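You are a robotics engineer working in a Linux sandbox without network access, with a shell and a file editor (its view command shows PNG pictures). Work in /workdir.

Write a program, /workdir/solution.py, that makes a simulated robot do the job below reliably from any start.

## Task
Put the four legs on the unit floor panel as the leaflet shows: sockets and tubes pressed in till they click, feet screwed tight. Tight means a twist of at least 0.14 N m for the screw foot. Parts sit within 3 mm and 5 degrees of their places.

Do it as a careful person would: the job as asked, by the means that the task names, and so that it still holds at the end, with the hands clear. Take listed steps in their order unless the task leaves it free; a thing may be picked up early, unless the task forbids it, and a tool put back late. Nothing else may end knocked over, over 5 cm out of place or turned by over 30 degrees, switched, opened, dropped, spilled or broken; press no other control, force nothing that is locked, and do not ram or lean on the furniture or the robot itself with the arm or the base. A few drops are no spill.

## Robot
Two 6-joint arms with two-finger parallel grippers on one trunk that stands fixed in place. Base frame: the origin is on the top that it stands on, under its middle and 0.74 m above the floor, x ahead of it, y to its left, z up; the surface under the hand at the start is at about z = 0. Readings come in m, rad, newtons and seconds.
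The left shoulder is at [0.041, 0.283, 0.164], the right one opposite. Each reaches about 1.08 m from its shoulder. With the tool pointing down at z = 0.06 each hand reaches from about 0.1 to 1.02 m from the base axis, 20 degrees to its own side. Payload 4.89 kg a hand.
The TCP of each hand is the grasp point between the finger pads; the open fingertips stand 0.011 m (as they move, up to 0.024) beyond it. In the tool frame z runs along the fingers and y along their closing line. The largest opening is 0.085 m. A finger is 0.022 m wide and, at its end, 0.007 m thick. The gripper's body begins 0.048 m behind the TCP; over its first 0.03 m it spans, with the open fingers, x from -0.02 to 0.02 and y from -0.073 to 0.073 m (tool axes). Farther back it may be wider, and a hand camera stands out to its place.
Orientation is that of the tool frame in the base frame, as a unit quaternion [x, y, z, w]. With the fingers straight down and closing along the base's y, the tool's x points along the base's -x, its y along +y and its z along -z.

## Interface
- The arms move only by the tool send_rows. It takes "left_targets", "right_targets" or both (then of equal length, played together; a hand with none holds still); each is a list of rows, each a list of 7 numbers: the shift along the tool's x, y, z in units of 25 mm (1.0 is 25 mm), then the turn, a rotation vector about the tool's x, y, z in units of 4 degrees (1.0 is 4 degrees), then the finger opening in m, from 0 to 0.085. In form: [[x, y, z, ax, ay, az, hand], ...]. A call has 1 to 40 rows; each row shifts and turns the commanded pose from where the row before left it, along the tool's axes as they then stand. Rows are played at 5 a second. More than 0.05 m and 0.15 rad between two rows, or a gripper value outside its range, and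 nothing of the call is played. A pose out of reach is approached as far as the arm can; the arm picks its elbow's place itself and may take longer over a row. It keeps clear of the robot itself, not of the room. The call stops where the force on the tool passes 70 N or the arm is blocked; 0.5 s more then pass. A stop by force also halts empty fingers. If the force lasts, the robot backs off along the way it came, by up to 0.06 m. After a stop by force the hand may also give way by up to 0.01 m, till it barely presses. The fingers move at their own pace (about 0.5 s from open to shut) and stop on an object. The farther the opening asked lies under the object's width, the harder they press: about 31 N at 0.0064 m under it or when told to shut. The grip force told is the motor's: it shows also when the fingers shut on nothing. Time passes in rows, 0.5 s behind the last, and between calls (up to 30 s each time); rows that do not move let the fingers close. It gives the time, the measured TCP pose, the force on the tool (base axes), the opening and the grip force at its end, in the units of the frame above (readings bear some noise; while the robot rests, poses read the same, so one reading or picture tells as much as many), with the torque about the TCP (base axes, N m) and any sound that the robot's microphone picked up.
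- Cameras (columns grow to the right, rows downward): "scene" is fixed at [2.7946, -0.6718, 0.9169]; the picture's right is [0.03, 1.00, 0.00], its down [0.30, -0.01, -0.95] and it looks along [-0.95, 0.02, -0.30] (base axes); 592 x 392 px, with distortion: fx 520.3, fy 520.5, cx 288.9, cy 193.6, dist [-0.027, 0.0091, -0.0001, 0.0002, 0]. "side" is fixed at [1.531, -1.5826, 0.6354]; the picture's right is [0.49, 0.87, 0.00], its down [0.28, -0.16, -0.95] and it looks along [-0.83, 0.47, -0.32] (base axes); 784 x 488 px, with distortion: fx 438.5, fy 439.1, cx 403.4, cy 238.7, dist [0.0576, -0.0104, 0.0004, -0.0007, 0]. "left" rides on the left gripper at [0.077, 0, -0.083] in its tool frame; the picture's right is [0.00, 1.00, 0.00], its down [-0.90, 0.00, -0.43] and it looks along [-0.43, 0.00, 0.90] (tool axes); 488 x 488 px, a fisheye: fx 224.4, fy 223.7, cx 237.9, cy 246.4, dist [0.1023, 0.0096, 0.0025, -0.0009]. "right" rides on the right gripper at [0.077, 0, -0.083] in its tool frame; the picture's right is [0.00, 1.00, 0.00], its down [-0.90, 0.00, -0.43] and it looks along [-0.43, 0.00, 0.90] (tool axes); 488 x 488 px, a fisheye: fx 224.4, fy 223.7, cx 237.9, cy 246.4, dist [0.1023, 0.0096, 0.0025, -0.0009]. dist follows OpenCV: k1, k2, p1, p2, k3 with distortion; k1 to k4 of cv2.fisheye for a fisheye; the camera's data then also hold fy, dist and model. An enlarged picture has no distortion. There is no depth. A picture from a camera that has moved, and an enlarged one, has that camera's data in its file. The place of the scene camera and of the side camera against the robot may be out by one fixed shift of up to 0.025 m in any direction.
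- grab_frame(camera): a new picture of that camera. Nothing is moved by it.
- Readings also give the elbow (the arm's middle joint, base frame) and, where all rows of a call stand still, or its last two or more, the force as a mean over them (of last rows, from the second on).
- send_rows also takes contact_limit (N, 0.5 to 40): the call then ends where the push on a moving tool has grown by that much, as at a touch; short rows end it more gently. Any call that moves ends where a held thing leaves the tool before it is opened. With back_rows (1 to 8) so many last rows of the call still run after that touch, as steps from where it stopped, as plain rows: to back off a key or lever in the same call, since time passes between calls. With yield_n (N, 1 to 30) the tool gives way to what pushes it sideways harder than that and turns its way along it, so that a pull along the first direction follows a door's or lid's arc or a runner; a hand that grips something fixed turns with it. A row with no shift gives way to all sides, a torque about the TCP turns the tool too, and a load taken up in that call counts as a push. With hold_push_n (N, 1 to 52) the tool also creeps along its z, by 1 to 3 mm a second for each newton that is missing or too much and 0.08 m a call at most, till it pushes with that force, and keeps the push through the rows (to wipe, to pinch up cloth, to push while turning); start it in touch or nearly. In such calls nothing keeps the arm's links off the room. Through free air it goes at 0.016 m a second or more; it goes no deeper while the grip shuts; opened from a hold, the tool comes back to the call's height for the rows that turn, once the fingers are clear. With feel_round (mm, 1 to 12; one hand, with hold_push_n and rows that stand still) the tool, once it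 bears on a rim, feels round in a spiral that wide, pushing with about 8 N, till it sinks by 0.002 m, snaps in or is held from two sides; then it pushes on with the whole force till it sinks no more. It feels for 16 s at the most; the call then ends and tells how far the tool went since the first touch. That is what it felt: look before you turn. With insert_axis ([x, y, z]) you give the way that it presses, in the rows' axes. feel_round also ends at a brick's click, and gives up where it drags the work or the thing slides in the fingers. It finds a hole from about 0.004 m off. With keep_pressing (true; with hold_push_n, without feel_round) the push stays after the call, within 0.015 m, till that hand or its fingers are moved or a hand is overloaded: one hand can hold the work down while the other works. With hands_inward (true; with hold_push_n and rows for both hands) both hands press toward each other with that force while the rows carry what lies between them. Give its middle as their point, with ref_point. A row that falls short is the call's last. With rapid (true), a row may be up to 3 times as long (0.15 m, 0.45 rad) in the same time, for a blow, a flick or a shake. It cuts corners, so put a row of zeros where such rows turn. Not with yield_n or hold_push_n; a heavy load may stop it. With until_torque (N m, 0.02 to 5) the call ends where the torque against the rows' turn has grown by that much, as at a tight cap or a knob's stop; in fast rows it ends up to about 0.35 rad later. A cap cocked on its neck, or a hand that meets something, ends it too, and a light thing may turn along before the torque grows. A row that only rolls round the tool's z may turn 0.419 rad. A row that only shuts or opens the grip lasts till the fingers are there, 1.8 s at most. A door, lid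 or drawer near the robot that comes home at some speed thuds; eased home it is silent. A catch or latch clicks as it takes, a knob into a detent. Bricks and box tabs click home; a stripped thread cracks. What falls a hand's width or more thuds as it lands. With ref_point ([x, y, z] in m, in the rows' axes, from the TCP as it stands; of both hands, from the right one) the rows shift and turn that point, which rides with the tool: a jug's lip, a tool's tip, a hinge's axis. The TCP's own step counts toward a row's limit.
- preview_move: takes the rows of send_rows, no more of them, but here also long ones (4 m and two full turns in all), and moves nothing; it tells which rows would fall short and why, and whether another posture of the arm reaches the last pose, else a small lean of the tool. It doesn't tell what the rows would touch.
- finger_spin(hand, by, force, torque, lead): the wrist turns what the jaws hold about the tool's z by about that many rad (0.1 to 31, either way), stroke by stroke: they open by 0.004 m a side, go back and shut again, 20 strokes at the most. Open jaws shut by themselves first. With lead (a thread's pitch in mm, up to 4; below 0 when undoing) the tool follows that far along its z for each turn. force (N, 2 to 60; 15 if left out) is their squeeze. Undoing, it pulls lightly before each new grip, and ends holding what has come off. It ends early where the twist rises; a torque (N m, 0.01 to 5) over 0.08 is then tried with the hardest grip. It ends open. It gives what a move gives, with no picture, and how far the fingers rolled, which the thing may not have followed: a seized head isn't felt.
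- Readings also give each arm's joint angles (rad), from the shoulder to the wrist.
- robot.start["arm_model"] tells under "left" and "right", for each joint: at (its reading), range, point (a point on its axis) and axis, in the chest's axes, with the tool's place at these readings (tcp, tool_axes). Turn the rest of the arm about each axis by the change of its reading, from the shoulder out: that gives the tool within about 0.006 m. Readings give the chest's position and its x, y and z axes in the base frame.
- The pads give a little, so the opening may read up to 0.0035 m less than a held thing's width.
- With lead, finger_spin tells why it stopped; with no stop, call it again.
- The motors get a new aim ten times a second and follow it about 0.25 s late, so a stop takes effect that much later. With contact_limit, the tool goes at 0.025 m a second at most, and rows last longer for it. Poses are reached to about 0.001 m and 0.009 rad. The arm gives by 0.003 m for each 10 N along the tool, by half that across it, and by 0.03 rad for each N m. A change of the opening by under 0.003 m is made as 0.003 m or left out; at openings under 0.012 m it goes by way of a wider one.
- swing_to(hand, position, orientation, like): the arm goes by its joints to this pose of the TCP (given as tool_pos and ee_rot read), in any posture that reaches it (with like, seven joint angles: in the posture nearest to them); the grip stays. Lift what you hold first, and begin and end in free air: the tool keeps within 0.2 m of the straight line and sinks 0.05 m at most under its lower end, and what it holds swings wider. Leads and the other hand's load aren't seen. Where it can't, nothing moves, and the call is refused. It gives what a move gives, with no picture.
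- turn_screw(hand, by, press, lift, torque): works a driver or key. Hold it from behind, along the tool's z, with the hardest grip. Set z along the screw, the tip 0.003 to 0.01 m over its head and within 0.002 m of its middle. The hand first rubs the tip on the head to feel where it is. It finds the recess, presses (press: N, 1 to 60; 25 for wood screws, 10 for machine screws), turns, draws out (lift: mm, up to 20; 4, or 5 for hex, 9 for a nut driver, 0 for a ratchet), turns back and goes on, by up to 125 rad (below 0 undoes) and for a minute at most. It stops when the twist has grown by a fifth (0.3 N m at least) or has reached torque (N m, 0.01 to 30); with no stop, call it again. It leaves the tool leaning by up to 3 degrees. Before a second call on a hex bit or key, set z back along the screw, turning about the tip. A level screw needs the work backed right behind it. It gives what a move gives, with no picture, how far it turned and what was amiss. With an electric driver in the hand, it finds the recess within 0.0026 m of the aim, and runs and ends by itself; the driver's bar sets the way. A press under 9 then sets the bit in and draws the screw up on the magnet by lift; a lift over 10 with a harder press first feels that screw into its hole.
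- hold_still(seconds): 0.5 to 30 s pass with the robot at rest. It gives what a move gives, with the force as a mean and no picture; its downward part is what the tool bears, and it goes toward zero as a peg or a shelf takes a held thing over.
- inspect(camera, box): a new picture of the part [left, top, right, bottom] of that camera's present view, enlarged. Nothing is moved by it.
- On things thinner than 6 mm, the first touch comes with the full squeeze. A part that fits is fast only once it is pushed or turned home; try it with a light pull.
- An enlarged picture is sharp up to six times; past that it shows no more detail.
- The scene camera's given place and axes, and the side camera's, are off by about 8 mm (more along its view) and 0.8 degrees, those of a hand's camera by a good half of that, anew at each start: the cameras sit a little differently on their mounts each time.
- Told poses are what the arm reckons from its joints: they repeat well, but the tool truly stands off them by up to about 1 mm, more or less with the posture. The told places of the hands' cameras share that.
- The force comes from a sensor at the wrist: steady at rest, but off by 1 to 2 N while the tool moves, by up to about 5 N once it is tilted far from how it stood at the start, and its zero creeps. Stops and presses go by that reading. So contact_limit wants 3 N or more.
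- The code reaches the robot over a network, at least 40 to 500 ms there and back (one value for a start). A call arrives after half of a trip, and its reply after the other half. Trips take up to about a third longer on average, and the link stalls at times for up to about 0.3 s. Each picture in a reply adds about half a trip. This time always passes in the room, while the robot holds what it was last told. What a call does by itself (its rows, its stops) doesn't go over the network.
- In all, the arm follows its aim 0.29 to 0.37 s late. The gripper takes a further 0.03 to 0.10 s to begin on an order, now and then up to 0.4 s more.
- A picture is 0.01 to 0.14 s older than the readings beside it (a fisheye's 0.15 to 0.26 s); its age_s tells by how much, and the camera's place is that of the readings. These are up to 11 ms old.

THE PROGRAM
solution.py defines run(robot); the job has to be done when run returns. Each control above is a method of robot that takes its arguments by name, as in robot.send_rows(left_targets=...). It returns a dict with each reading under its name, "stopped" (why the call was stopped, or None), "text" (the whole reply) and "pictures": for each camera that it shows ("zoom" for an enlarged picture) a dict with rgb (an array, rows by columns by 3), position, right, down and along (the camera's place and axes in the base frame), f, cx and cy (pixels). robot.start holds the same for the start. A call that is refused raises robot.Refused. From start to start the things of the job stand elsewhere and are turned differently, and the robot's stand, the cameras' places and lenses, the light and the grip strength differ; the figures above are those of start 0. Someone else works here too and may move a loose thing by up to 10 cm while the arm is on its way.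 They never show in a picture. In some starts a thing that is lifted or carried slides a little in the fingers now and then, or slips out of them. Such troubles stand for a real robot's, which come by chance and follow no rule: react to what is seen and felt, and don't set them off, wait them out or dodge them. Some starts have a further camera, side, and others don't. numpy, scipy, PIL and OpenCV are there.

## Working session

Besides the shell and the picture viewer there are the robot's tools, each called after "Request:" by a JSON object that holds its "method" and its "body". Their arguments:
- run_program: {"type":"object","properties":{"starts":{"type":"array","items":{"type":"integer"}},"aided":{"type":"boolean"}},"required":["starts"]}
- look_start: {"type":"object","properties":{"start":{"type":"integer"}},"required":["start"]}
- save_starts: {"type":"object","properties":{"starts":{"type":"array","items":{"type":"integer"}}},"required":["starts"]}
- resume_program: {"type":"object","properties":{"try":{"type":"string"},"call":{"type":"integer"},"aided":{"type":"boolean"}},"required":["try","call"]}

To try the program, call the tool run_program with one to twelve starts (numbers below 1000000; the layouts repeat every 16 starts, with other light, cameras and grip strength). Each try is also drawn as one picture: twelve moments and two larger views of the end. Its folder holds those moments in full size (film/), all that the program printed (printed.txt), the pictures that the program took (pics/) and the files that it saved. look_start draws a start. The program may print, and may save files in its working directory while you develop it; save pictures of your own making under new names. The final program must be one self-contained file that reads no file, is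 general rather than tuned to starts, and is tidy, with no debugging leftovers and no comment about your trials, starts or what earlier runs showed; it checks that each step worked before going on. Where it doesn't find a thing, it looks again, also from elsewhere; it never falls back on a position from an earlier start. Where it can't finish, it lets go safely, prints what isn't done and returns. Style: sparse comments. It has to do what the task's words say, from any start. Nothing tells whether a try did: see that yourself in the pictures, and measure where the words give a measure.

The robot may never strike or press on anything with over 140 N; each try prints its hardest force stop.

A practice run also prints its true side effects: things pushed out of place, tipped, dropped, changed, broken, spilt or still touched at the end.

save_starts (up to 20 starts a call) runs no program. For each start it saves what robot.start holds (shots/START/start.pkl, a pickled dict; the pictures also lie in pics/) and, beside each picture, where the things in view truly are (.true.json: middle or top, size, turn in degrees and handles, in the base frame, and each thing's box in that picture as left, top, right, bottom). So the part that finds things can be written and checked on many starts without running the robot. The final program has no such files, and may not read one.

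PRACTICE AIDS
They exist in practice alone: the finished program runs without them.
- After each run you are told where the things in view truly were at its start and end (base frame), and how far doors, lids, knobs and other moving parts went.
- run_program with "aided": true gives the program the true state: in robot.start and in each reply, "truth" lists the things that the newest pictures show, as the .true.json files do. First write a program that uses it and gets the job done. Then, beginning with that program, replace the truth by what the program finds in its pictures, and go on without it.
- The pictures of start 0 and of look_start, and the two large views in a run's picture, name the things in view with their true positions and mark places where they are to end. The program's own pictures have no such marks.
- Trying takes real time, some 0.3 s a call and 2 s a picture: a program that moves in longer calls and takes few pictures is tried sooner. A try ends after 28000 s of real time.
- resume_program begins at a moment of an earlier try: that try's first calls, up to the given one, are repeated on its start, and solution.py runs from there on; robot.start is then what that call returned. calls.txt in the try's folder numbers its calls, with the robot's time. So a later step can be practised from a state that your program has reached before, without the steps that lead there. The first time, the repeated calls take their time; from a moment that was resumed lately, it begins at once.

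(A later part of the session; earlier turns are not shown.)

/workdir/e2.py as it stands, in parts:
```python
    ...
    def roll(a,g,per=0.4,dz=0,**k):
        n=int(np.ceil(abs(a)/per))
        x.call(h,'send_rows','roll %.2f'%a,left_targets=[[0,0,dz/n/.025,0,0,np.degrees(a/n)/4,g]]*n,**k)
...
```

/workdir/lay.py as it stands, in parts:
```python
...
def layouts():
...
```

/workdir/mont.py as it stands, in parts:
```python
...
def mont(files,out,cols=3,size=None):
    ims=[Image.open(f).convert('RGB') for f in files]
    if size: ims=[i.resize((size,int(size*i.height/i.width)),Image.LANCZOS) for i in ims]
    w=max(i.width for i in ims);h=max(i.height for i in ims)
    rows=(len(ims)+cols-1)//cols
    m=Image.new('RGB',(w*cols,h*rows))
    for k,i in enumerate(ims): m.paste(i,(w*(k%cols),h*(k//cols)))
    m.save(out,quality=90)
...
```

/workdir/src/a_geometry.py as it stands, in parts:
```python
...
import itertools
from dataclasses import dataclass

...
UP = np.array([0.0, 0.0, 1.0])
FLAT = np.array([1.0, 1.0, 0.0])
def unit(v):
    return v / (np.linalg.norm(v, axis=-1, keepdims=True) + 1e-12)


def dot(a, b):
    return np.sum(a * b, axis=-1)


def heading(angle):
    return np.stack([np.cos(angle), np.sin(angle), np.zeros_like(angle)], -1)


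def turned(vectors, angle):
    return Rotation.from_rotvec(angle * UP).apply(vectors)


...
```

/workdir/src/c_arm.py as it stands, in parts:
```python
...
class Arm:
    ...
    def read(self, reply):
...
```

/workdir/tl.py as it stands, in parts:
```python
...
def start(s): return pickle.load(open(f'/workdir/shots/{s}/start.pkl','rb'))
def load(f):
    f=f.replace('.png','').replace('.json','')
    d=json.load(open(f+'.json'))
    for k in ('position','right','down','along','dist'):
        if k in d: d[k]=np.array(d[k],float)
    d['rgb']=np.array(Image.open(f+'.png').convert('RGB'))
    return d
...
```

```bash
cd /workdir && cat tl.py lay.py mont.py && ls runs && ls runs/015_start96 runs/015_start96/pics
```

```text
import pickle,json,glob,numpy as np,cv2
from PIL import Image
def truth(s):
    T={}
    for f in glob.glob(f'/workdir/shots/{s}/pics/*.true.json'):
        for t in json.load(open(f))['things']:
            T[(t['name'],tuple(t['centre']))]=t
    return list(T.values())
def start(s): return pickle.load(open(f'/workdir/shots/{s}/start.pkl','rb'))
def load(f):
    f=f.replace('.png','').replace('.json','')
    d=json.load(open(f+'.json'))
    for k in ('position','right','down','along','dist'):
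        if k in d: d[k]=np.array(d[k],float)
    d['rgb']=np.array(Image.open(f+'.png').convert('RGB'))
    return d
def project(c,P):
    P=np.asarray(P,float)-c['position']
    x,y,z=P@c['right'],P@c['down'],P@c['along']
    fy=c.get('fy',c['f'])
    if c.get('model')=='fisheye':
        r=np.hypot(x,y)+1e-12;th=np.arctan2(r,z);k=c['dist'];t2=th*th
        s=th*(1+t2*(k[0]+t2*(k[1]+t2*(k[2]+t2*k[3]))))/r
        return np.stack([c['f']*x*s+c['cx'],fy*y*s+c['cy']],-1)
    x=x/z;y=y/z
    if c.get('model')=='radial':
        k=c['dist'];r2=x*x+y*y;s=1+k[0]*r2+k[1]*r2*r2
        x,y=x*s+2*k[2]*x*y+k[3]*(r2+2*x*x),y*s+k[2]*(r2+2*y*y)+2*k[3]*x*y
    return np.stack([c['f']*x+c['cx'],fy*y+c['cy']],-1)
import json,glob,re,numpy as np
from t4 import T_all
import pickle,os
def layouts():
    if os.path.exists('/workdir/lay.pkl'): return pickle.load(open('/workdir/lay.pkl','rb'))
    L={s:T_all(s) for s in range(16)}
    for f in glob.glob('/workdir/runs/01[345]_*/pics/*.true.json'):
        s=int(re.search(r'start(\d+)',f).group(1))%16
        for t in json.load(open(f))['things']:
            if 'yaw' in t and not any(t['name']==u['name'] and np.linalg.norm(np.subtract(t['centre'],u['centre']))<.02 for u in L[s]): L[s].append(t)
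    pickle.dump(L,open('/workdir/lay.pkl','wb'));return L
import sys
from PIL import Image
def mont(files,out,cols=3,size=None):
    ims=[Image.open(f).convert('RGB') for f in files]
    if size: ims=[i.resize((size,int(size*i.height/i.width)),Image.LANCZOS) for i in ims]
    w=max(i.width for i in ims);h=max(i.height for i in ims)
    rows=(len(ims)+cols-1)//cols
    m=Image.new('RGB',(w*cols,h*rows))
    for k,i in enumerate(ims): m.paste(i,(w*(k%cols),h*(k//cols)))
    m.save(out,quality=90)
if __name__=='__main__':
    mont(sys.argv[4:],sys.argv[1],int(sys.argv[2]),int(sys.argv[3]) or None)
002_start11
003_start0
005_start13
006_start13
007_start13
008_start13
008_start15
008_start29
008_start31
008_start45
008_start47
008_start61
008_start63
008_start77
008_start79
008_start93
008_start95
009_start29
010_start109
010_start15
010_start31
010_start45
010_start47
010_start61
010_start63
010_start77
010_start79
010_start93
011_start29
012_start29
013_start0
013_start11
013_start13
013_start2
013_start24
013_start9
014_start13
014_start24
015_start100
015_start103
015_start105
015_start107
015_start110
015_start111
015_start96
015_start98
runs/015_start96:
calls.txt
film
film.png
pics
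printed.txt
solution.py

runs/015_start96/pics:
000_left.json
000_left.png
000_right.json
000_right.png
000_scene.json
000_scene.png
000_side.json
000_side.png
008_left.json
008_left.png
012_left.json
012_left.png
016_left.json
016_left.png
020_left.json
020_left.png
025_right.json
025_right.png
029_right.json
029_right.png
033_right.json
033_right.png
037_right.json
037_right.png
045_left.json
045_left.png
049_left.json
049_left.png
053_left.json
053_left.png
057_left.json
057_left.png
062_left.json
062_left.png
066_left.json
066_left.png
070_left.json
070_left.png
077_right.json
077_right.png
081_right.json
081_right.png
085_right.json
085_right.png
088_right.json
088_right.png
093_right.json
093_right.png
097_right.json
097_right.png
100_right.json
100_right.png
```

```bash
cd /workdir && python3 mont.py v/m1.jpg 4 440 runs/015_start96/pics/0{08,12,16,20}_left.png runs/015_start96/pics/0{25,29,33,37}_right.png runs/015_start96/pics/0{45,49,53,62}_left.png && cat runs/015_start96/pics/045_left.json && python3 -c "
from lay import *
L=layouts()
for t in L[0]: print(t)
"
```

```text
{"position": [0.601, -0.1241, 0.2707], "right": [0.061, -0.9981, -0.0001], "down": [-0.8978, -0.055, 0.437], "along": [-0.4362, -0.0266, -0.8994], "f": 224.4, "cx": 237.9, "cy": 246.4, "fy": 223.7, "dist": [0.1023, 0.0096, 0.0025, -0.0009], "model": "fisheye", "age_s": 0.236}{'name': 'unit floor panel', 'centre': [0.522, -0.13, 0.009], 'size': [0.264, 0.282, 0.018], 'yaw': 129.0, 'tilt': 0, 'foot_top_z': [0.0, 0.018], 'box': [-19, 41, 163, 270]}
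{'name': 'leg socket', 'centre': [0.732, -0.463, 0.032], 'size': [0.058, 0.058, 0.042], 'yaw': 126.0, 'tilt': 0, 'foot_top_z': [0.011, 0.053], 'box': [-31, 261, -8, 285]}
{'name': 'leg tube', 'centre': [0.886, -0.353, 0.059], 'size': [0.032, 0.03, 0.1], 'yaw': 126.0, 'tilt': 0, 'foot_top_z': [0.009, 0.109], 'box': [6, 324, 31, 349]}
{'name': 'screw foot', 'centre': [0.293, -0.011, 0.037], 'size': [0.054, 0.054, 0.048], 'yaw': 135.0, 'tilt': 0, 'foot_top_z': [0.013, 0.061], 'box': [49, -4, 106, 51]}
{'name': 'leg socket', 'centre': [0.673, -0.382, 0.032], 'size': [0.058, 0.058, 0.042], 'yaw': 126.0, 'tilt': 0, 'foot_top_z': [0.011, 0.053], 'box': [-23, 240, 1, 265]}
{'name': 'leg tube', 'centre': [0.428, 0.124, 0.059], 'size': [0.032, 0.03, 0.1], 'yaw': 135.0, 'tilt': 0, 'foot_top_z': [0.009, 0.109], 'box': [139, 76, 189, 119]}
{'name': 'screw foot', 'centre': [0.223, 0.06, 0.037], 'size': [0.054, 0.054, 0.048], 'yaw': 135.0, 'tilt': 0, 'foot_top_z': [0.013, 0.061], 'box': [94, -37, 145, -7]}
{'name': 'leg socket', 'centre': [0.806, -0.41, 0.032], 'size': [0.058, 0.058, 0.042], 'yaw': 126.0, 'tilt': 0, 'foot_top_z': [0.011, 0.053], 'box': [-7, 285, 16, 310]}
{'name': 'leg tube', 'centre': [0.828, -0.271, 0.059], 'size': [0.032, 0.03, 0.1], 'yaw': 126.0, 'tilt': 0, 'foot_top_z': [0.009, 0.109], 'box': [15, 294, 58, 340]}
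{'name': 'screw foot', 'centre': [0.359, 0.054, 0.037], 'size': [0.054, 0.054, 0.048], 'yaw': 135.0, 'tilt': 0, 'foot_top_z': [0.013, 0.061], 'box': [94, 32, 144, 83]}
{'name': 'leg socket', 'centre': [0.748, -0.328, 0.032], 'size': [0.058, 0.058, 0.042], 'yaw': 126.0, 'tilt': 0, 'foot_top_z': [0.011, 0.053], 'box': [2, 268, 27, 294]}
{'name': 'leg tube', 'centre': [0.357, 0.194, 0.059], 'size': [0.032, 0.03, 0.1], 'yaw': 135.0, 'tilt': 0, 'foot_top_z': [0.009, 0.109], 'box': [199, 13, 234, 68]}
{'name': 'screw foot', 'centre': [0.288, 0.125, 0.037], 'size': [0.054, 0.054, 0.048], 'yaw': 135.0, 'tilt': 0, 'foot_top_z': [0.013, 0.061], 'box': [141, -22, 192, 25]}
{'name': 'unit floor leaflet', 'centre': [0.298, -0.334, 0.133], 'size': [0.42, 0.193, 0.265], 'yaw': 142.0, 'tilt': 0, 'foot_top_z': [0.0, 0.265], 'box': [-52, -8, 43, 196]}
{'name': 'unit floor parts board', 'centre': [0.329, 0.095, 0.023], 'size': [0.25, 0.3, 0.045], 'yaw': 135.0, 'tilt': 0, 'foot_top_z': [0.0, 0.045], 'box': [19, -44, 295, 182]}
{'name': 'unit floor parts board', 'centre': [0.784, -0.364, 0.013], 'size': [0.25, 0.3, 0.025], 'yaw': 126.0, 'tilt': 0, 'foot_top_z': [0.0, 0.025], 'box': [-28, 210, 84, 345]}
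```

View /workdir/v/m1.jpg

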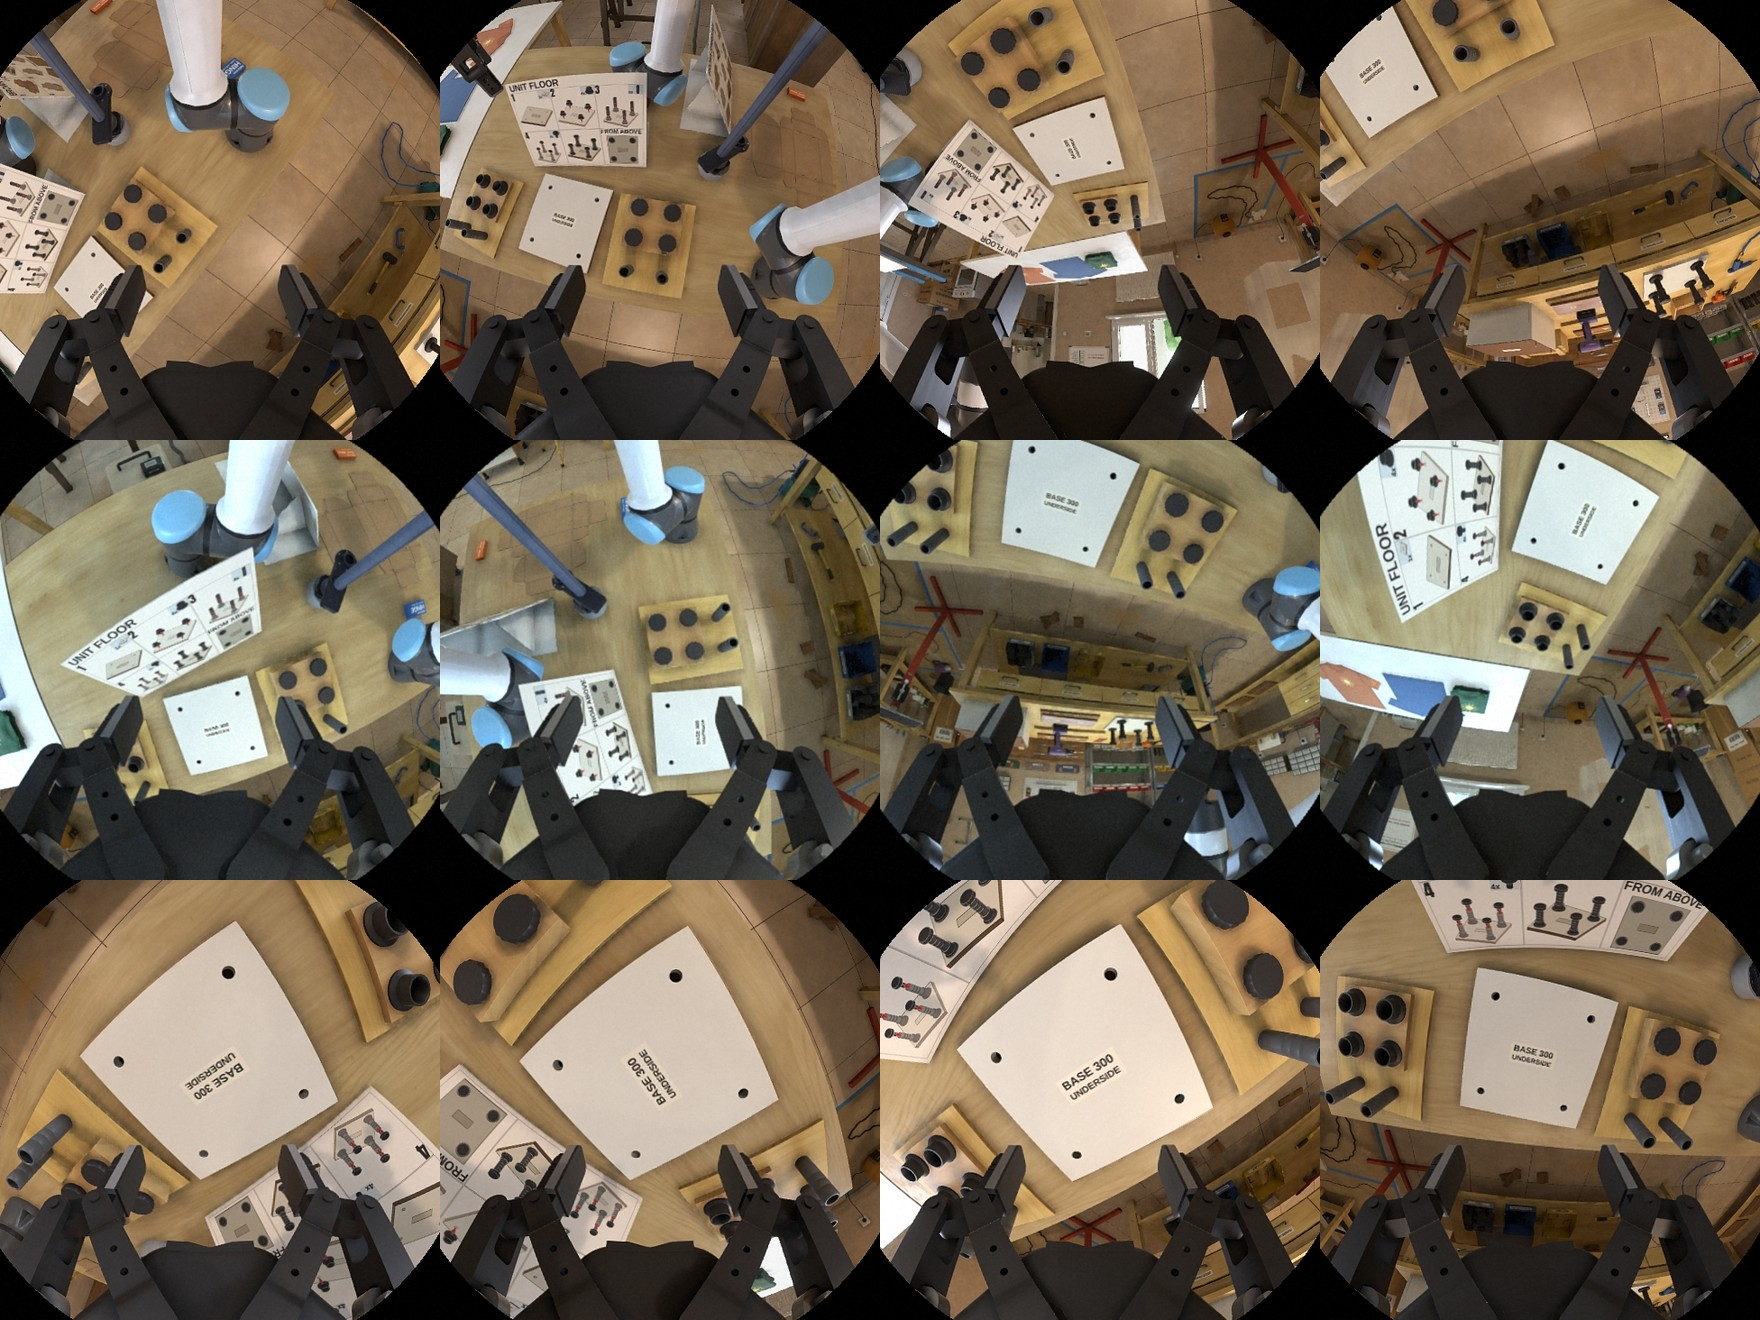

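```bash
cd /workdir && ls runs/011_start29/pics | grep png | tr '\n' ' ' && cat > ds.py <<'EOF'
# offline dataset helpers
import glob,re,os,json,numpy as np
from tl import load
from lay import layouts
def src(*names):
    g={}
    exec(compile(''.join(open('/workdir/src/'+n).read() for n in names),'src','exec'),g)
    return g
S=0.437;C=np.sqrt(1-S*S)
CAM=np.array([[0,1,0],[-C,0,-S],[-S,0,C]]).T
def tool(p):
    A=np.array([p['right'],p['down'],p['along']]).T@CAM.T
    u,_,v=np.linalg.svd(A);A=u@v
    return p['position']-A@[0.077,0,-0.083],A
def pics(run):
    out=[]
    for f in sorted(glob.glob(f'/workdir/runs/{run}/pics/*_left.png')+glob.glob(f'/workdir/runs/{run}/pics/*_right.png')):
        if '/000_' in f: continue
        p=load(f);p['hand']='left' if 'left' in os.path.basename(f) else 'right';p['file']=f
        out.append(p)
    return out
RUNS=['015_start96','015_start98','015_start100','015_start103','015_start105','015_start110','015_start107','015_start111','014_start24','014_start13']
def lay(run): return layouts()[int(re.search(r'start(\d+)',run).group(1))%16]
EOF
python3 - <<'EOF'
from ds import *
import cv2
from mont import mont
fs=sorted(glob.glob('runs/011_start29/pics/*_left.png')+glob.glob('runs/011_start29/pics/*_right.png'))
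print(len(fs))
mont([fs[i] for i in np.linspace(1,len(fs)-1,12).astype(int)],'v/m1.jpg',4,440)
print([os.path.basename(fs[i]) for i in np.linspace(1,len(fs)-1,12).astype(int)])
EOF
```

```text
000_left.png 000_right.png 000_scene.png 000_side.png 008_left.png 016_left.png 026_left.png 035_left.png 044_left.png 053_left.png 062_left.png 070_left.png 080_left.png 088_left.png 096_left.png 105_left.png 113_left.png 121_left.png 129_left.png 137_left.png 145_left.png 153_left.png 161_left.png 169_left.png 176_left.png 184_left.png 24
['000_right.png', '016_left.png', '035_left.png', '053_left.png', '070_left.png', '088_left.png', '105_left.png', '121_left.png', '137_left.png', '153_left.png', '169_left.png', '184_left.png']
```

View /workdir/v/m1.jpg

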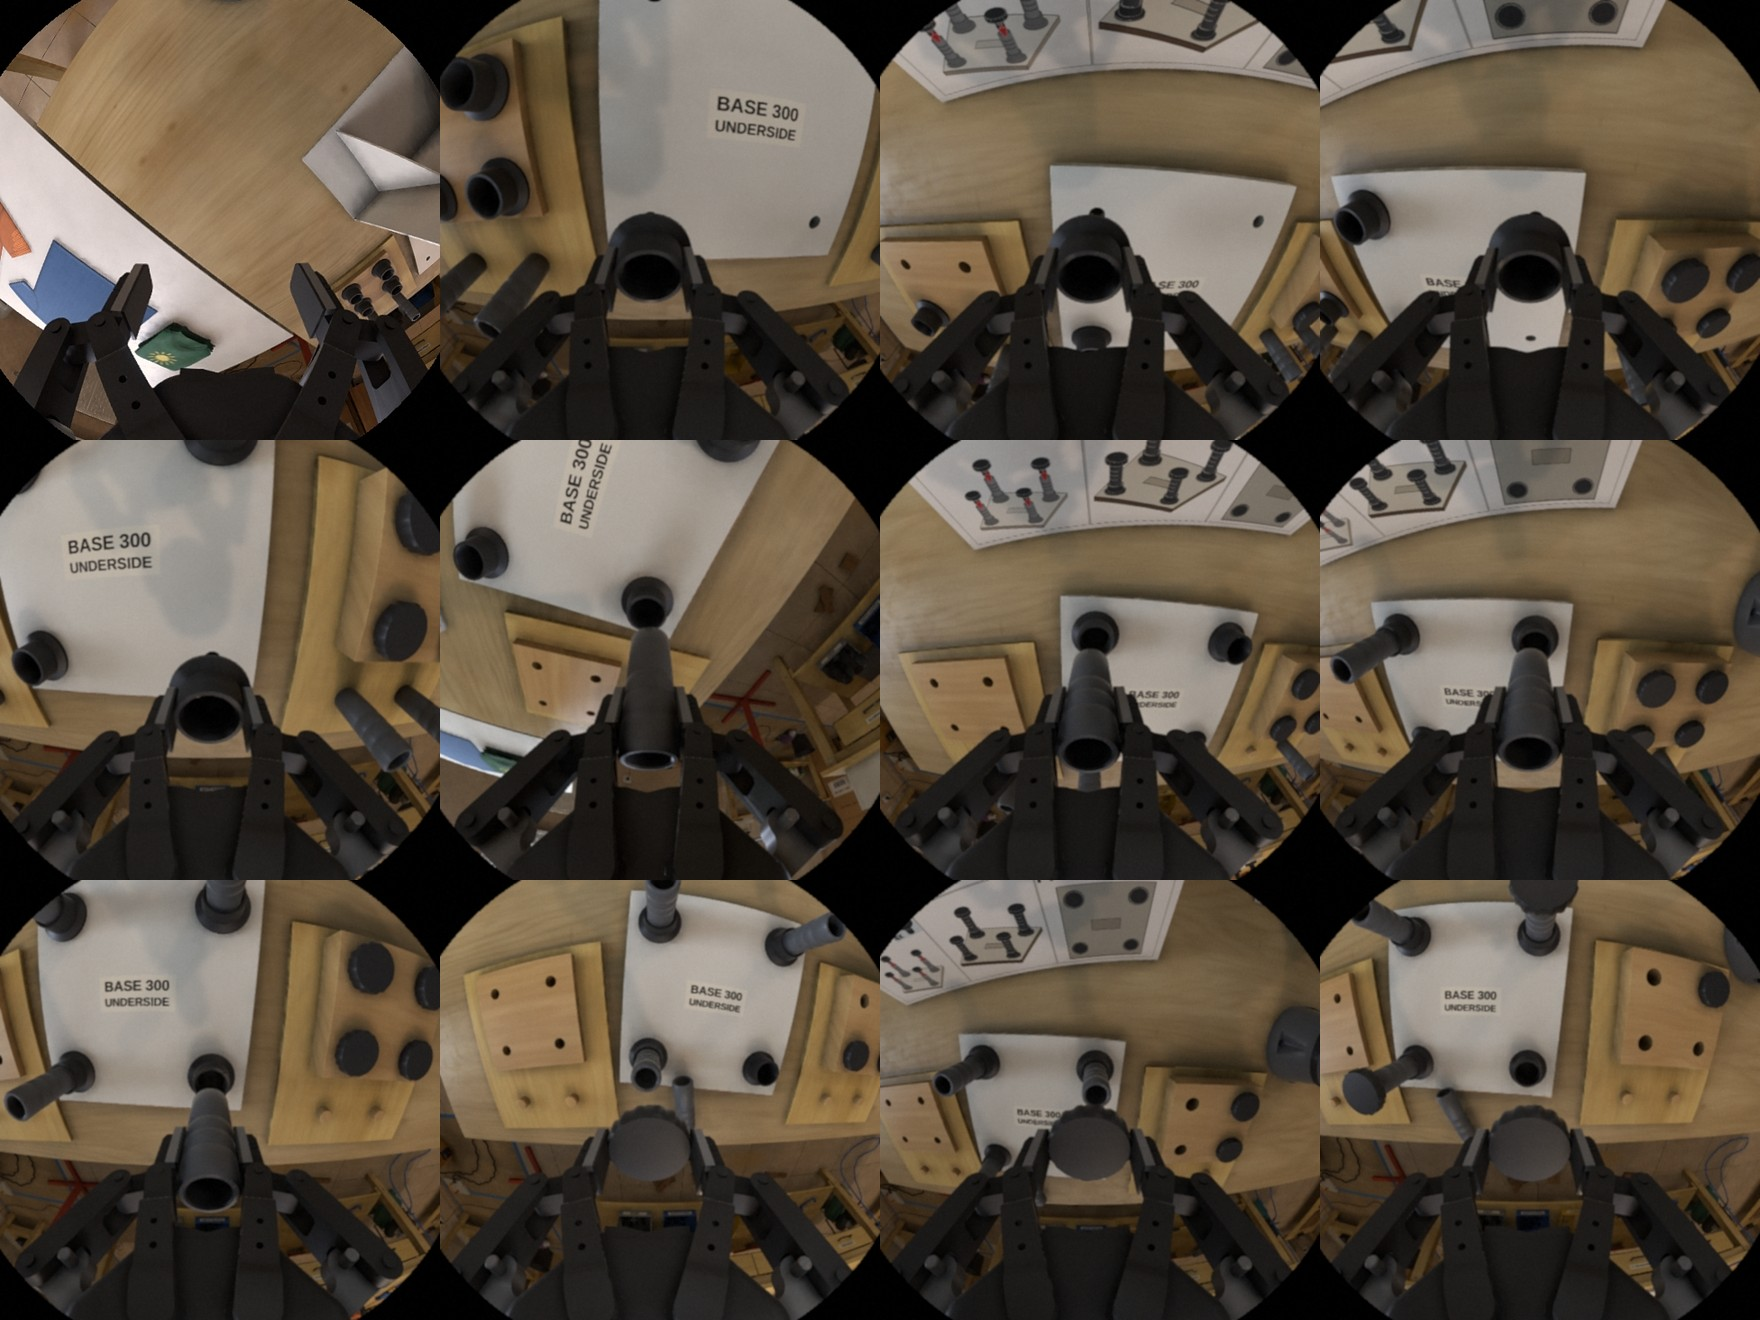

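```bash
cd /workdir && cat > src/b_things.py <<'EOF'


# ---------------------------------------------------------------- the things on the bench

RED, BLUE = 0, 2


@dataclass(frozen=True)
class Kind:
    """A part's shape and heights; lengths along it count from the end that goes in."""
    name: str
    profile: tuple   # cylinders: radius, from, to
    width: float     # between the fingers
    hold: float      # where the TCP takes it
    stored: float    # height of its lower end on the parts board
    mouth: float     # height of the rim that it enters
    home: float      # height of its lower end when fitted


SOCKET = Kind("socket", ((0.006, 0, 0.012), (0.029, 0.012, 0.015), (0.021, 0.015, 0.042)), 0.042, 0.042, 0.011, 0.018, 0.006)
TUBE = Kind("tube", ((0.016, 0, 0.1),), 0.032, 0.074, 0.009, 0.048, 0.024)
FOOT = Kind("foot", ((0.011, 0, 0.032), (0.0265, 0.032, 0.048)), 0.054, 0.055, 0.013, 0.124, 0.092)
KINDS = (SOCKET, TUBE, FOOT)


def ring(count):
    return heading(np.arange(count) * 2 * np.pi / count)


def border(corners, spacing):
    """Points along a flat polygon's sides, the sides' directions and the ways inward."""
    points, tangents = [], []
    for a, b in zip(corners, np.roll(corners, -1, 0)):
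        side = np.linspace(a, b, int(np.linalg.norm(b - a) / spacing))[1:-1]
        points.append(side)
        tangents.append(np.tile(unit(b - a), (len(side), 1)))
    points = np.vstack(points)
    return points, np.vstack(tangents), corners.mean(0) - points


@dataclass
class Thing:
    """outline(eye) gives its edges in its own frame: points, tangents and ways to the brighter side."""
    origin: np.ndarray
    axes: np.ndarray

    def placed(self, points):
        return self.origin + points @ self.axes.T

    def local(self, points):
        return (points - self.origin) @ self.axes

    def nudged(self, twist):
        return replace(self, origin=self.origin + twist[:3], axes=Rotation.from_rotvec(twist[3:]).as_matrix() @ self.axes)


class Panel(Thing):
    channel = BLUE
    half, top, bore = np.array([0.132, 0.141, 0]), 0.018, 0.007
    square = np.array([[1, 1, 0], [-1, 1, 0], [-1, -1, 0], [1, -1, 0]])
    holes = square * [0.09, 0.095, 0] + top * UP

    def outline(self, eye):
        out = np.tile(ring(16), (4, 1))
        rims = np.repeat(self.holes, 16, 0) + self.bore * out, np.cross(UP, out), out
        return map(np.vstack, zip(border(self.square * self.half + self.top * UP, 0.008), rims))

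    def samples(self):
        """Points that look white, and points around that don't."""
        spread = np.array(list(itertools.product(np.linspace(-0.92, 0.92, 9), np.linspace(-0.92, 0.92, 9), [0])))
        around = border(self.square * (self.half + 0.014), 0.02)[0]
        return spread * self.half + self.top * UP, np.vstack([around + self.top * UP] + 3 * [self.holes])


class Stand(Thing):
    """The leaflet, or a sign like it: a leaning sheet with two ribs behind it."""
    channel = BLUE
    corners = np.array([[0.21, -0.0965, 0], [0.21, 0.038, 0.265], [-0.21, 0.038, 0.265], [-0.21, -0.0965, 0]])

    def sheet(self, along, up):
        a, b, _, d = self.corners
        return np.array([d + s * (a - d) + t * (b - a) for s in along for t in up])

    def outline(self, eye):
        return border(self.corners, 0.012)

    def samples(self):
        around = [self.sheet([-0.06, 1.06], np.linspace(0.15, 1, 6)), self.sheet(np.linspace(0, 1, 9), [1.08])]
        return self.sheet(np.linspace(0.03, 0.97, 9), np.linspace(0.15, 0.95, 6)), np.vstack(around)

    def balls(self):
        ribs = [np.linspace([x, 0.0965, 0], [x, 0.038, 0.265], 12) for x in (-0.14, 0.14)]
        return balls(self.placed(np.vstack([self.sheet(np.linspace(0, 1, 22), np.linspace(0, 1, 14)), *ribs])), 0.005)


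@dataclass
class Part(Thing):
    kind: Kind
    channel = RED

    @property
    def length(self):
        return self.kind.profile[-1][2]

    @property
    def middle(self):
        return self.placed(self.length / 2 * UP)

    def covers(self, eye, points):
        """Which lines from the eye through the points meet the part; all in its own frame."""
        rays = points - eye
        nearest = -dot(eye * FLAT, rays) / (dot(rays * FLAT, rays) + 1e-12)
        met = np.zeros(nearest.shape, bool)
        for radius, low, high in self.kind.profile:
            ends = np.sort([(z - eye[2]) / (rays[..., 2] + 1e-12) for z in (low, high)], 0)
            met |= np.linalg.norm((eye + np.clip(nearest, *ends)[..., None] * rays) * FLAT, axis=-1) < radius
        return met

    def outline(self, eye):
        pieces = []
        for radius, low, high in self.kind.profile:
            out = ring(int(1500 * radius))
            pieces += [(radius * out + z * UP, np.cross(UP, out), radius * out + (z - (low + high) / 2) * UP) for z in (low, high)]
            heights = np.arange(low + 0.002, high, 0.004)[:, None] * UP
            if np.hypot(*eye[:2]) > radius:
                sides = heading(np.arctan2(eye[1], eye[0]) + np.arccos(radius / np.hypot(*eye[:2])) * np.array([-1, 1]))
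                pieces += [(radius * side + heights, UP + 0 * heights, side + 0 * heights) for side in sides]
        points, tangents, out = map(np.vstack, zip(*pieces))
        across = unit(np.cross(points - eye, tangents))
        free = ~self.covers(eye, points + 0.0003 * across * np.sign(dot(across, out))[:, None])
        return points[free], tangents[free], out[free]

    def balls(self):
        rows = [(radius - min(radius, 0.008)) * ring(8 if radius > 0.008 else 1) + z * UP
                for radius, low, high in self.kind.profile
                for z in np.linspace(low + 0.004, high - 0.004, int((high - low) / 0.014) + 1)]
        return balls(self.placed(np.vstack(rows)), 0.008)


def level(cls, x, y, yaw):
    return cls(np.array([x, y, 0.0]), Rotation.from_rotvec(yaw * UP).as_matrix())


def upright(kind, point, height):
    return Part(point * FLAT + height * UP, np.eye(3), kind)
EOF
cat > src/c_vision.py <<'EOF'


# ---------------------------------------------------------------- seeing

class View:
    """A picture of a hand's camera; mount is how far that camera sits off its told place, in tool axes."""

    def __init__(self, picture, tool, mount, blockers):
        self.rgb = picture["rgb"].astype(np.float32)
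        self.focal = np.array([picture["f"], picture.get("fy", picture["f"])])
        self.centre = np.array([picture["cx"], picture["cy"]])
        self.lens = picture["dist"] if picture.get("model") == "fisheye" else None
        self.told = Thing(np.array(picture["position"]), np.array([picture[k] for k in ("right", "down", "along")]).T)
        self.tool, self.mount = tool, mount
        self.depth = np.full(self.rgb.shape[:2], 9, np.float32)
        if self.lens is not None:
            rows, columns = np.indices(self.depth.shape)
            self.depth[np.hypot(columns - self.centre[0], rows - self.centre[1]) > 1.14 * self.focal[0]] = 0
        self.block(blockers)

    @property
    def camera(self):
        return self.told.nudged(np.r_[self.tool @ self.mount[:3], self.tool @ self.mount[3:]])

    def pixels(self, points):
        x, y, z = np.moveaxis(self.camera.local(points), -1, 0)
        off = np.hypot(x, y) + 1e-9
        angle = np.arctan2(off, z)
        if self.lens is None:
            out = np.tan(np.minimum(angle, 1.5))
        else:
            out = angle * np.polyval([*self.lens[::-1], 1], np.minimum(angle, 1.5) ** 2)
        return np.stack([x, y], -1) * (out / off)[..., None] * self.focal + self.centre

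    def block(self, blockers):
        """Notes what the given balls hide."""
        eye = self.camera.origin
        away = np.linalg.norm(blockers[:, :3] - eye, axis=1)
        ahead = (away > 1.2 * blockers[:, 3]) & (self.camera.local(blockers[:, :3])[:, 2] > 0)
        for ball, distance in zip(blockers[ahead], away[ahead]):
            rim = ball[:3] + ball[3] * ring(12)[:, :2] @ np.linalg.svd([ball[:3] - eye])[2][1:] / np.sqrt(1 - (ball[3] / distance) ** 2)
            shape = cv2.fillConvexPoly(np.zeros(self.depth.shape, np.uint8), self.pixels(rim).round().astype(np.int32), 1)
            np.minimum(self.depth, distance, out=self.depth, where=shape > 0)

    def sample(self, image, points):
        """The image's values at rows of points, and which of those are in sight."""
        where = self.pixels(points).astype(np.float32)
        seen = cv2.remap(self.depth, where, None, cv2.INTER_NEAREST) > np.linalg.norm(points - self.camera.origin, axis=-1)
        return cv2.remap(image, where, None, cv2.INTER_LINEAR), seen

    def whiteness(self):
        smooth = cv2.GaussianBlur(self.rgb, (0, 0), 1) + 5
        tint = np.log(smooth[..., BLUE] / smooth[..., RED])
        far = self.depth > 1
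        wood, light = np.percentile(tint[far], 35), np.median(smooth[..., BLUE][far])
        return np.clip((tint - wood - 0.12) / 0.12, 0, 1) * np.clip(smooth[..., BLUE] / light / 0.3 - 3, 0, 1)

    def darkness(self):
        red = self.rgb[..., RED]
        return np.clip((0.75 - red / np.percentile(red[self.depth > 1], 60)) / 0.25, 0, 1)

    def edges(self, thing, reach, others=()):
        """Seeks the thing's outline within reach (pixels) of where it should be.

        Gives the outline's points, the pixels that a metre's shift moves them by, and how far off the
        picture's edge lies there (NaN where there is none).
        """
        eye = self.camera.origin
        points, tangents, brighter = thing.outline(thing.local(eye))
        points, tangents, brighter = thing.placed(points), tangents @ thing.axes.T, brighter @ thing.axes.T
        across = unit(np.cross(points - eye, tangents))
        across *= np.sign(dot(across, brighter))[:, None]
        pixel = np.linalg.norm(points - eye, axis=1, keepdims=True) / self.focal[0]
        offsets = np.arange(-reach - 2, reach + 2.1, 0.5)
        values, seen = self.sample(self.rgb[..., thing.channel], points[:, None] + offsets[:, None] * (pixel * across)[:, None])
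        free = seen[:, np.abs(offsets) < 3].all(1)
        for other in others:
            for side in -3, 3:
                free &= ~other.covers(other.local(eye), other.local(points + side * pixel * across))
        slope = ndimage.gaussian_filter1d(values, 1.2, axis=1, order=1)
        contrast = (values[:, 8:] - values[:, :-8]) / (values[:, 8:] + values[:, :-8] + 10)
        before, at, after = slope[:, 3:-5], slope[:, 4:-4], slope[:, 5:-3]
        peak = (at > before) & (at >= after) & (contrast > 0.09) & seen[:, 8:] & seen[:, :-8]
        best = np.arange(len(points)), np.argmax(peak * contrast * (1 - 0.5 * np.abs(offsets[4:-4]) / reach), 1)
        misses = offsets[4:-4] + 0.25 * (before - after) / np.minimum(before - 2 * at + after, -1e-6)
        return points[free], (across / pixel)[free], np.where(peak, misses, np.nan)[best][free]


def solved(slopes, misses, amounts, scale):
    """A robust least-squares step for amounts that are expected to be about 1 at most."""
    found = ~np.isnan(misses)
    slopes, misses, step = slopes[found], misses[found], np.zeros(len(amounts))
    for _ in range(6):
        weighted = slopes.T / (1 + ((misses - slopes @ step) / scale) ** 2) ** 2
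        step = np.linalg.solve(weighted @ slopes + np.eye(len(step)), weighted @ misses - amounts)
    return step


def twists(points, normals, centre):
    return np.c_[normals, np.cross(points - centre, normals)]


def fitted(thing, views, freedom, reaches, others=(), slack=1.0):
    """Moves the thing onto its outline in the views, by the twists that are freedom's columns.

    Gives the thing and the share of its outline that shows within slack pixels.
    """
    amounts = np.zeros(freedom.shape[1])
    for reach in reaches:
        now = thing.nudged(freedom @ amounts)
        points, normals, misses = map(np.concatenate, zip(*(view.edges(now, reach, others) for view in views)))
        slopes = twists(points, normals, now.origin) @ freedom
        step = solved(slopes, misses, amounts, max(slack, reach / 2))
        amounts += step
    return thing.nudged(freedom @ amounts), np.sum(np.abs(misses - slopes @ step) < slack) / max(len(misses), 30)


ON_THE_LEVEL = np.diag([0.02, 0.02, 0, 0, 0, 0.1])[:, [0, 1, 5]]


def calibrate(views, panel):
    """Corrects the mount that the views share, from the panel's outline in them; gives the panel."""
    spread, amounts = np.repeat([0.005, 0.008], 3), np.zeros(9)
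    for reach in 14, 10, 6, 4, 3, 2, 2:
        slopes, misses = [], []
        for view in views:
            points, normals, off = view.edges(panel.nudged(ON_THE_LEVEL @ amounts[6:]), reach)
            by_mount = twists(points, normals, view.camera.origin) @ np.kron(np.eye(2), view.tool) * -spread
            slopes.append(np.c_[by_mount, twists(points, normals, panel.origin) @ ON_THE_LEVEL])
            misses.append(off)
        amounts += solved(np.vstack(slopes), np.concatenate(misses), amounts, reach / 2)
        views[0].mount[:] = spread * amounts[:6]
    return panel.nudged(ON_THE_LEVEL @ amounts[6:])


CELL = 0.005
BENCH = np.stack(np.meshgrid(np.arange(-0.5, 1.15, CELL), np.arange(-0.9, 0.9, CELL), [0.0], indexing="ij"), -1)[:, :, 0]


def layers(views, images, heights):
    """For each height, the views' mean value over the bench, and how many of them see it."""
    for height in heights:
        values, seen = map(np.array, zip(*(view.sample(image, BENCH + height * UP) for view, image in zip(views, images))))
        yield (values * seen).sum(0), seen.sum(0)


def find_white(cls, views, count):
    """The likeliest places of a white thing that stands level on the bench, with their scores."""
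    inside, outside = level(cls, 0, 0, 0).samples()
    points = np.vstack([inside, outside])
    weights = np.r_[np.full(len(inside), 1 / len(inside)), np.full(len(outside), -1 / len(outside))]
    heights, layer = np.unique(points[:, 2].round(3), return_inverse=True)
    maps = [np.pad((total + 0.25) / (seen + 0.5), 60, constant_values=0.5).astype(np.float32)
            for total, seen in layers(views, [view.whiteness() for view in views], heights)]
    yaws = np.radians(np.arange(0, 360, 3))
    rows, columns = BENCH.shape[:2]
    scores = np.zeros((len(yaws), rows, columns), np.float32)
    for score, yaw in zip(scores, yaws):
        for (i, j), k, weight in zip((turned(points, yaw)[:, :2] / CELL).round().astype(int) + 60, layer, weights):
            score += weight * maps[k][i:i + rows, j:j + columns]
    for _ in range(count):
        k, i, j = np.unravel_index(scores.argmax(), scores.shape)
        yield level(cls, *BENCH[i, j, :2], yaws[k]), scores[k, i, j]
        scores[:, np.linalg.norm(BENCH - BENCH[i, j], axis=-1) < 0.15] = -1
EOF
git mv 2>/dev/null; mv src/c_arm.py src/d_arm.py; mv src/d_route.py src/e_route.py
sed -i 's/from dataclasses import dataclass/from dataclasses import dataclass, replace/' src/a_geometry.py
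cat >> ds.py <<'EOF'
def views(g,run,mounts):
    P=pics(run);V=[]
    home={}
    for p in P:
        t,A=tool(p);p['q']=g['joint_angles'](p['hand'],g['pose_of'](t,A))[0];p['A']=A;p['t']=t
    G=g['gripper_balls'](0.085)
    for k,p in enumerate(P):
        own=g['balls'](p['t']+G[:,:3]@p['A'].T,0);own[:,3]=G[:,3]
        palm=g['balls'](p['t']+np.array([[0,y,z] for y in(-.05,-.025,0,.025,.05) for z in(-.07,-.09)])@p['A'].T,0.022)
        B=[own,palm,g['MAST']]
        if not np.isnan(p['q'][0]): B.append(g['arm_balls'](p['hand'],p['q'],G)[0][:46])
        oq=[o['q'] for o in P[:8] if o['hand']!=p['hand'] and not np.isnan(o['q'][0])]
        if k<8 and oq:
            q=np.mean(oq,0);q[3:5]=1.2,np.pi/2;q[1:3]=-0.2,1.4
            B.append(g['arm_balls']('left' if p['hand']=='right' else 'right',q,G)[0])
        v=g['View'](p,p['A'],mounts[p['hand']],np.vstack(B));v.hand=p['hand'];v.file=p['file'];V.append(v)
    return V
ALL=('a_geometry.py','b_things.py','c_vision.py','d_arm.py')
EOF
cat > tv1.py <<'EOF'
from ds import *
import cv2,time
g=src(*ALL)
t=time.time()
V=views(g,RUNS[0],{h:np.zeros(6) for h in('left','right')});print(time.time()-t)
rows=[]
for v in [V[i] for i in(0,1,4,7)]:
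    a=v.rgb.copy();a[v.depth<2]=a[v.depth<2]*0.6+[0,90,0]
    w=np.dstack([v.whiteness()*255]*2+[np.maximum(v.whiteness(),v.darkness())*255])
    rows.append(np.vstack([a,w]))
cv2.imwrite('v/m1.jpg',np.hstack(rows)[...,::-1].clip(0,255).astype(np.uint8))
EOF
python3 tv1.py
```

```text
0.9708380699157715
```

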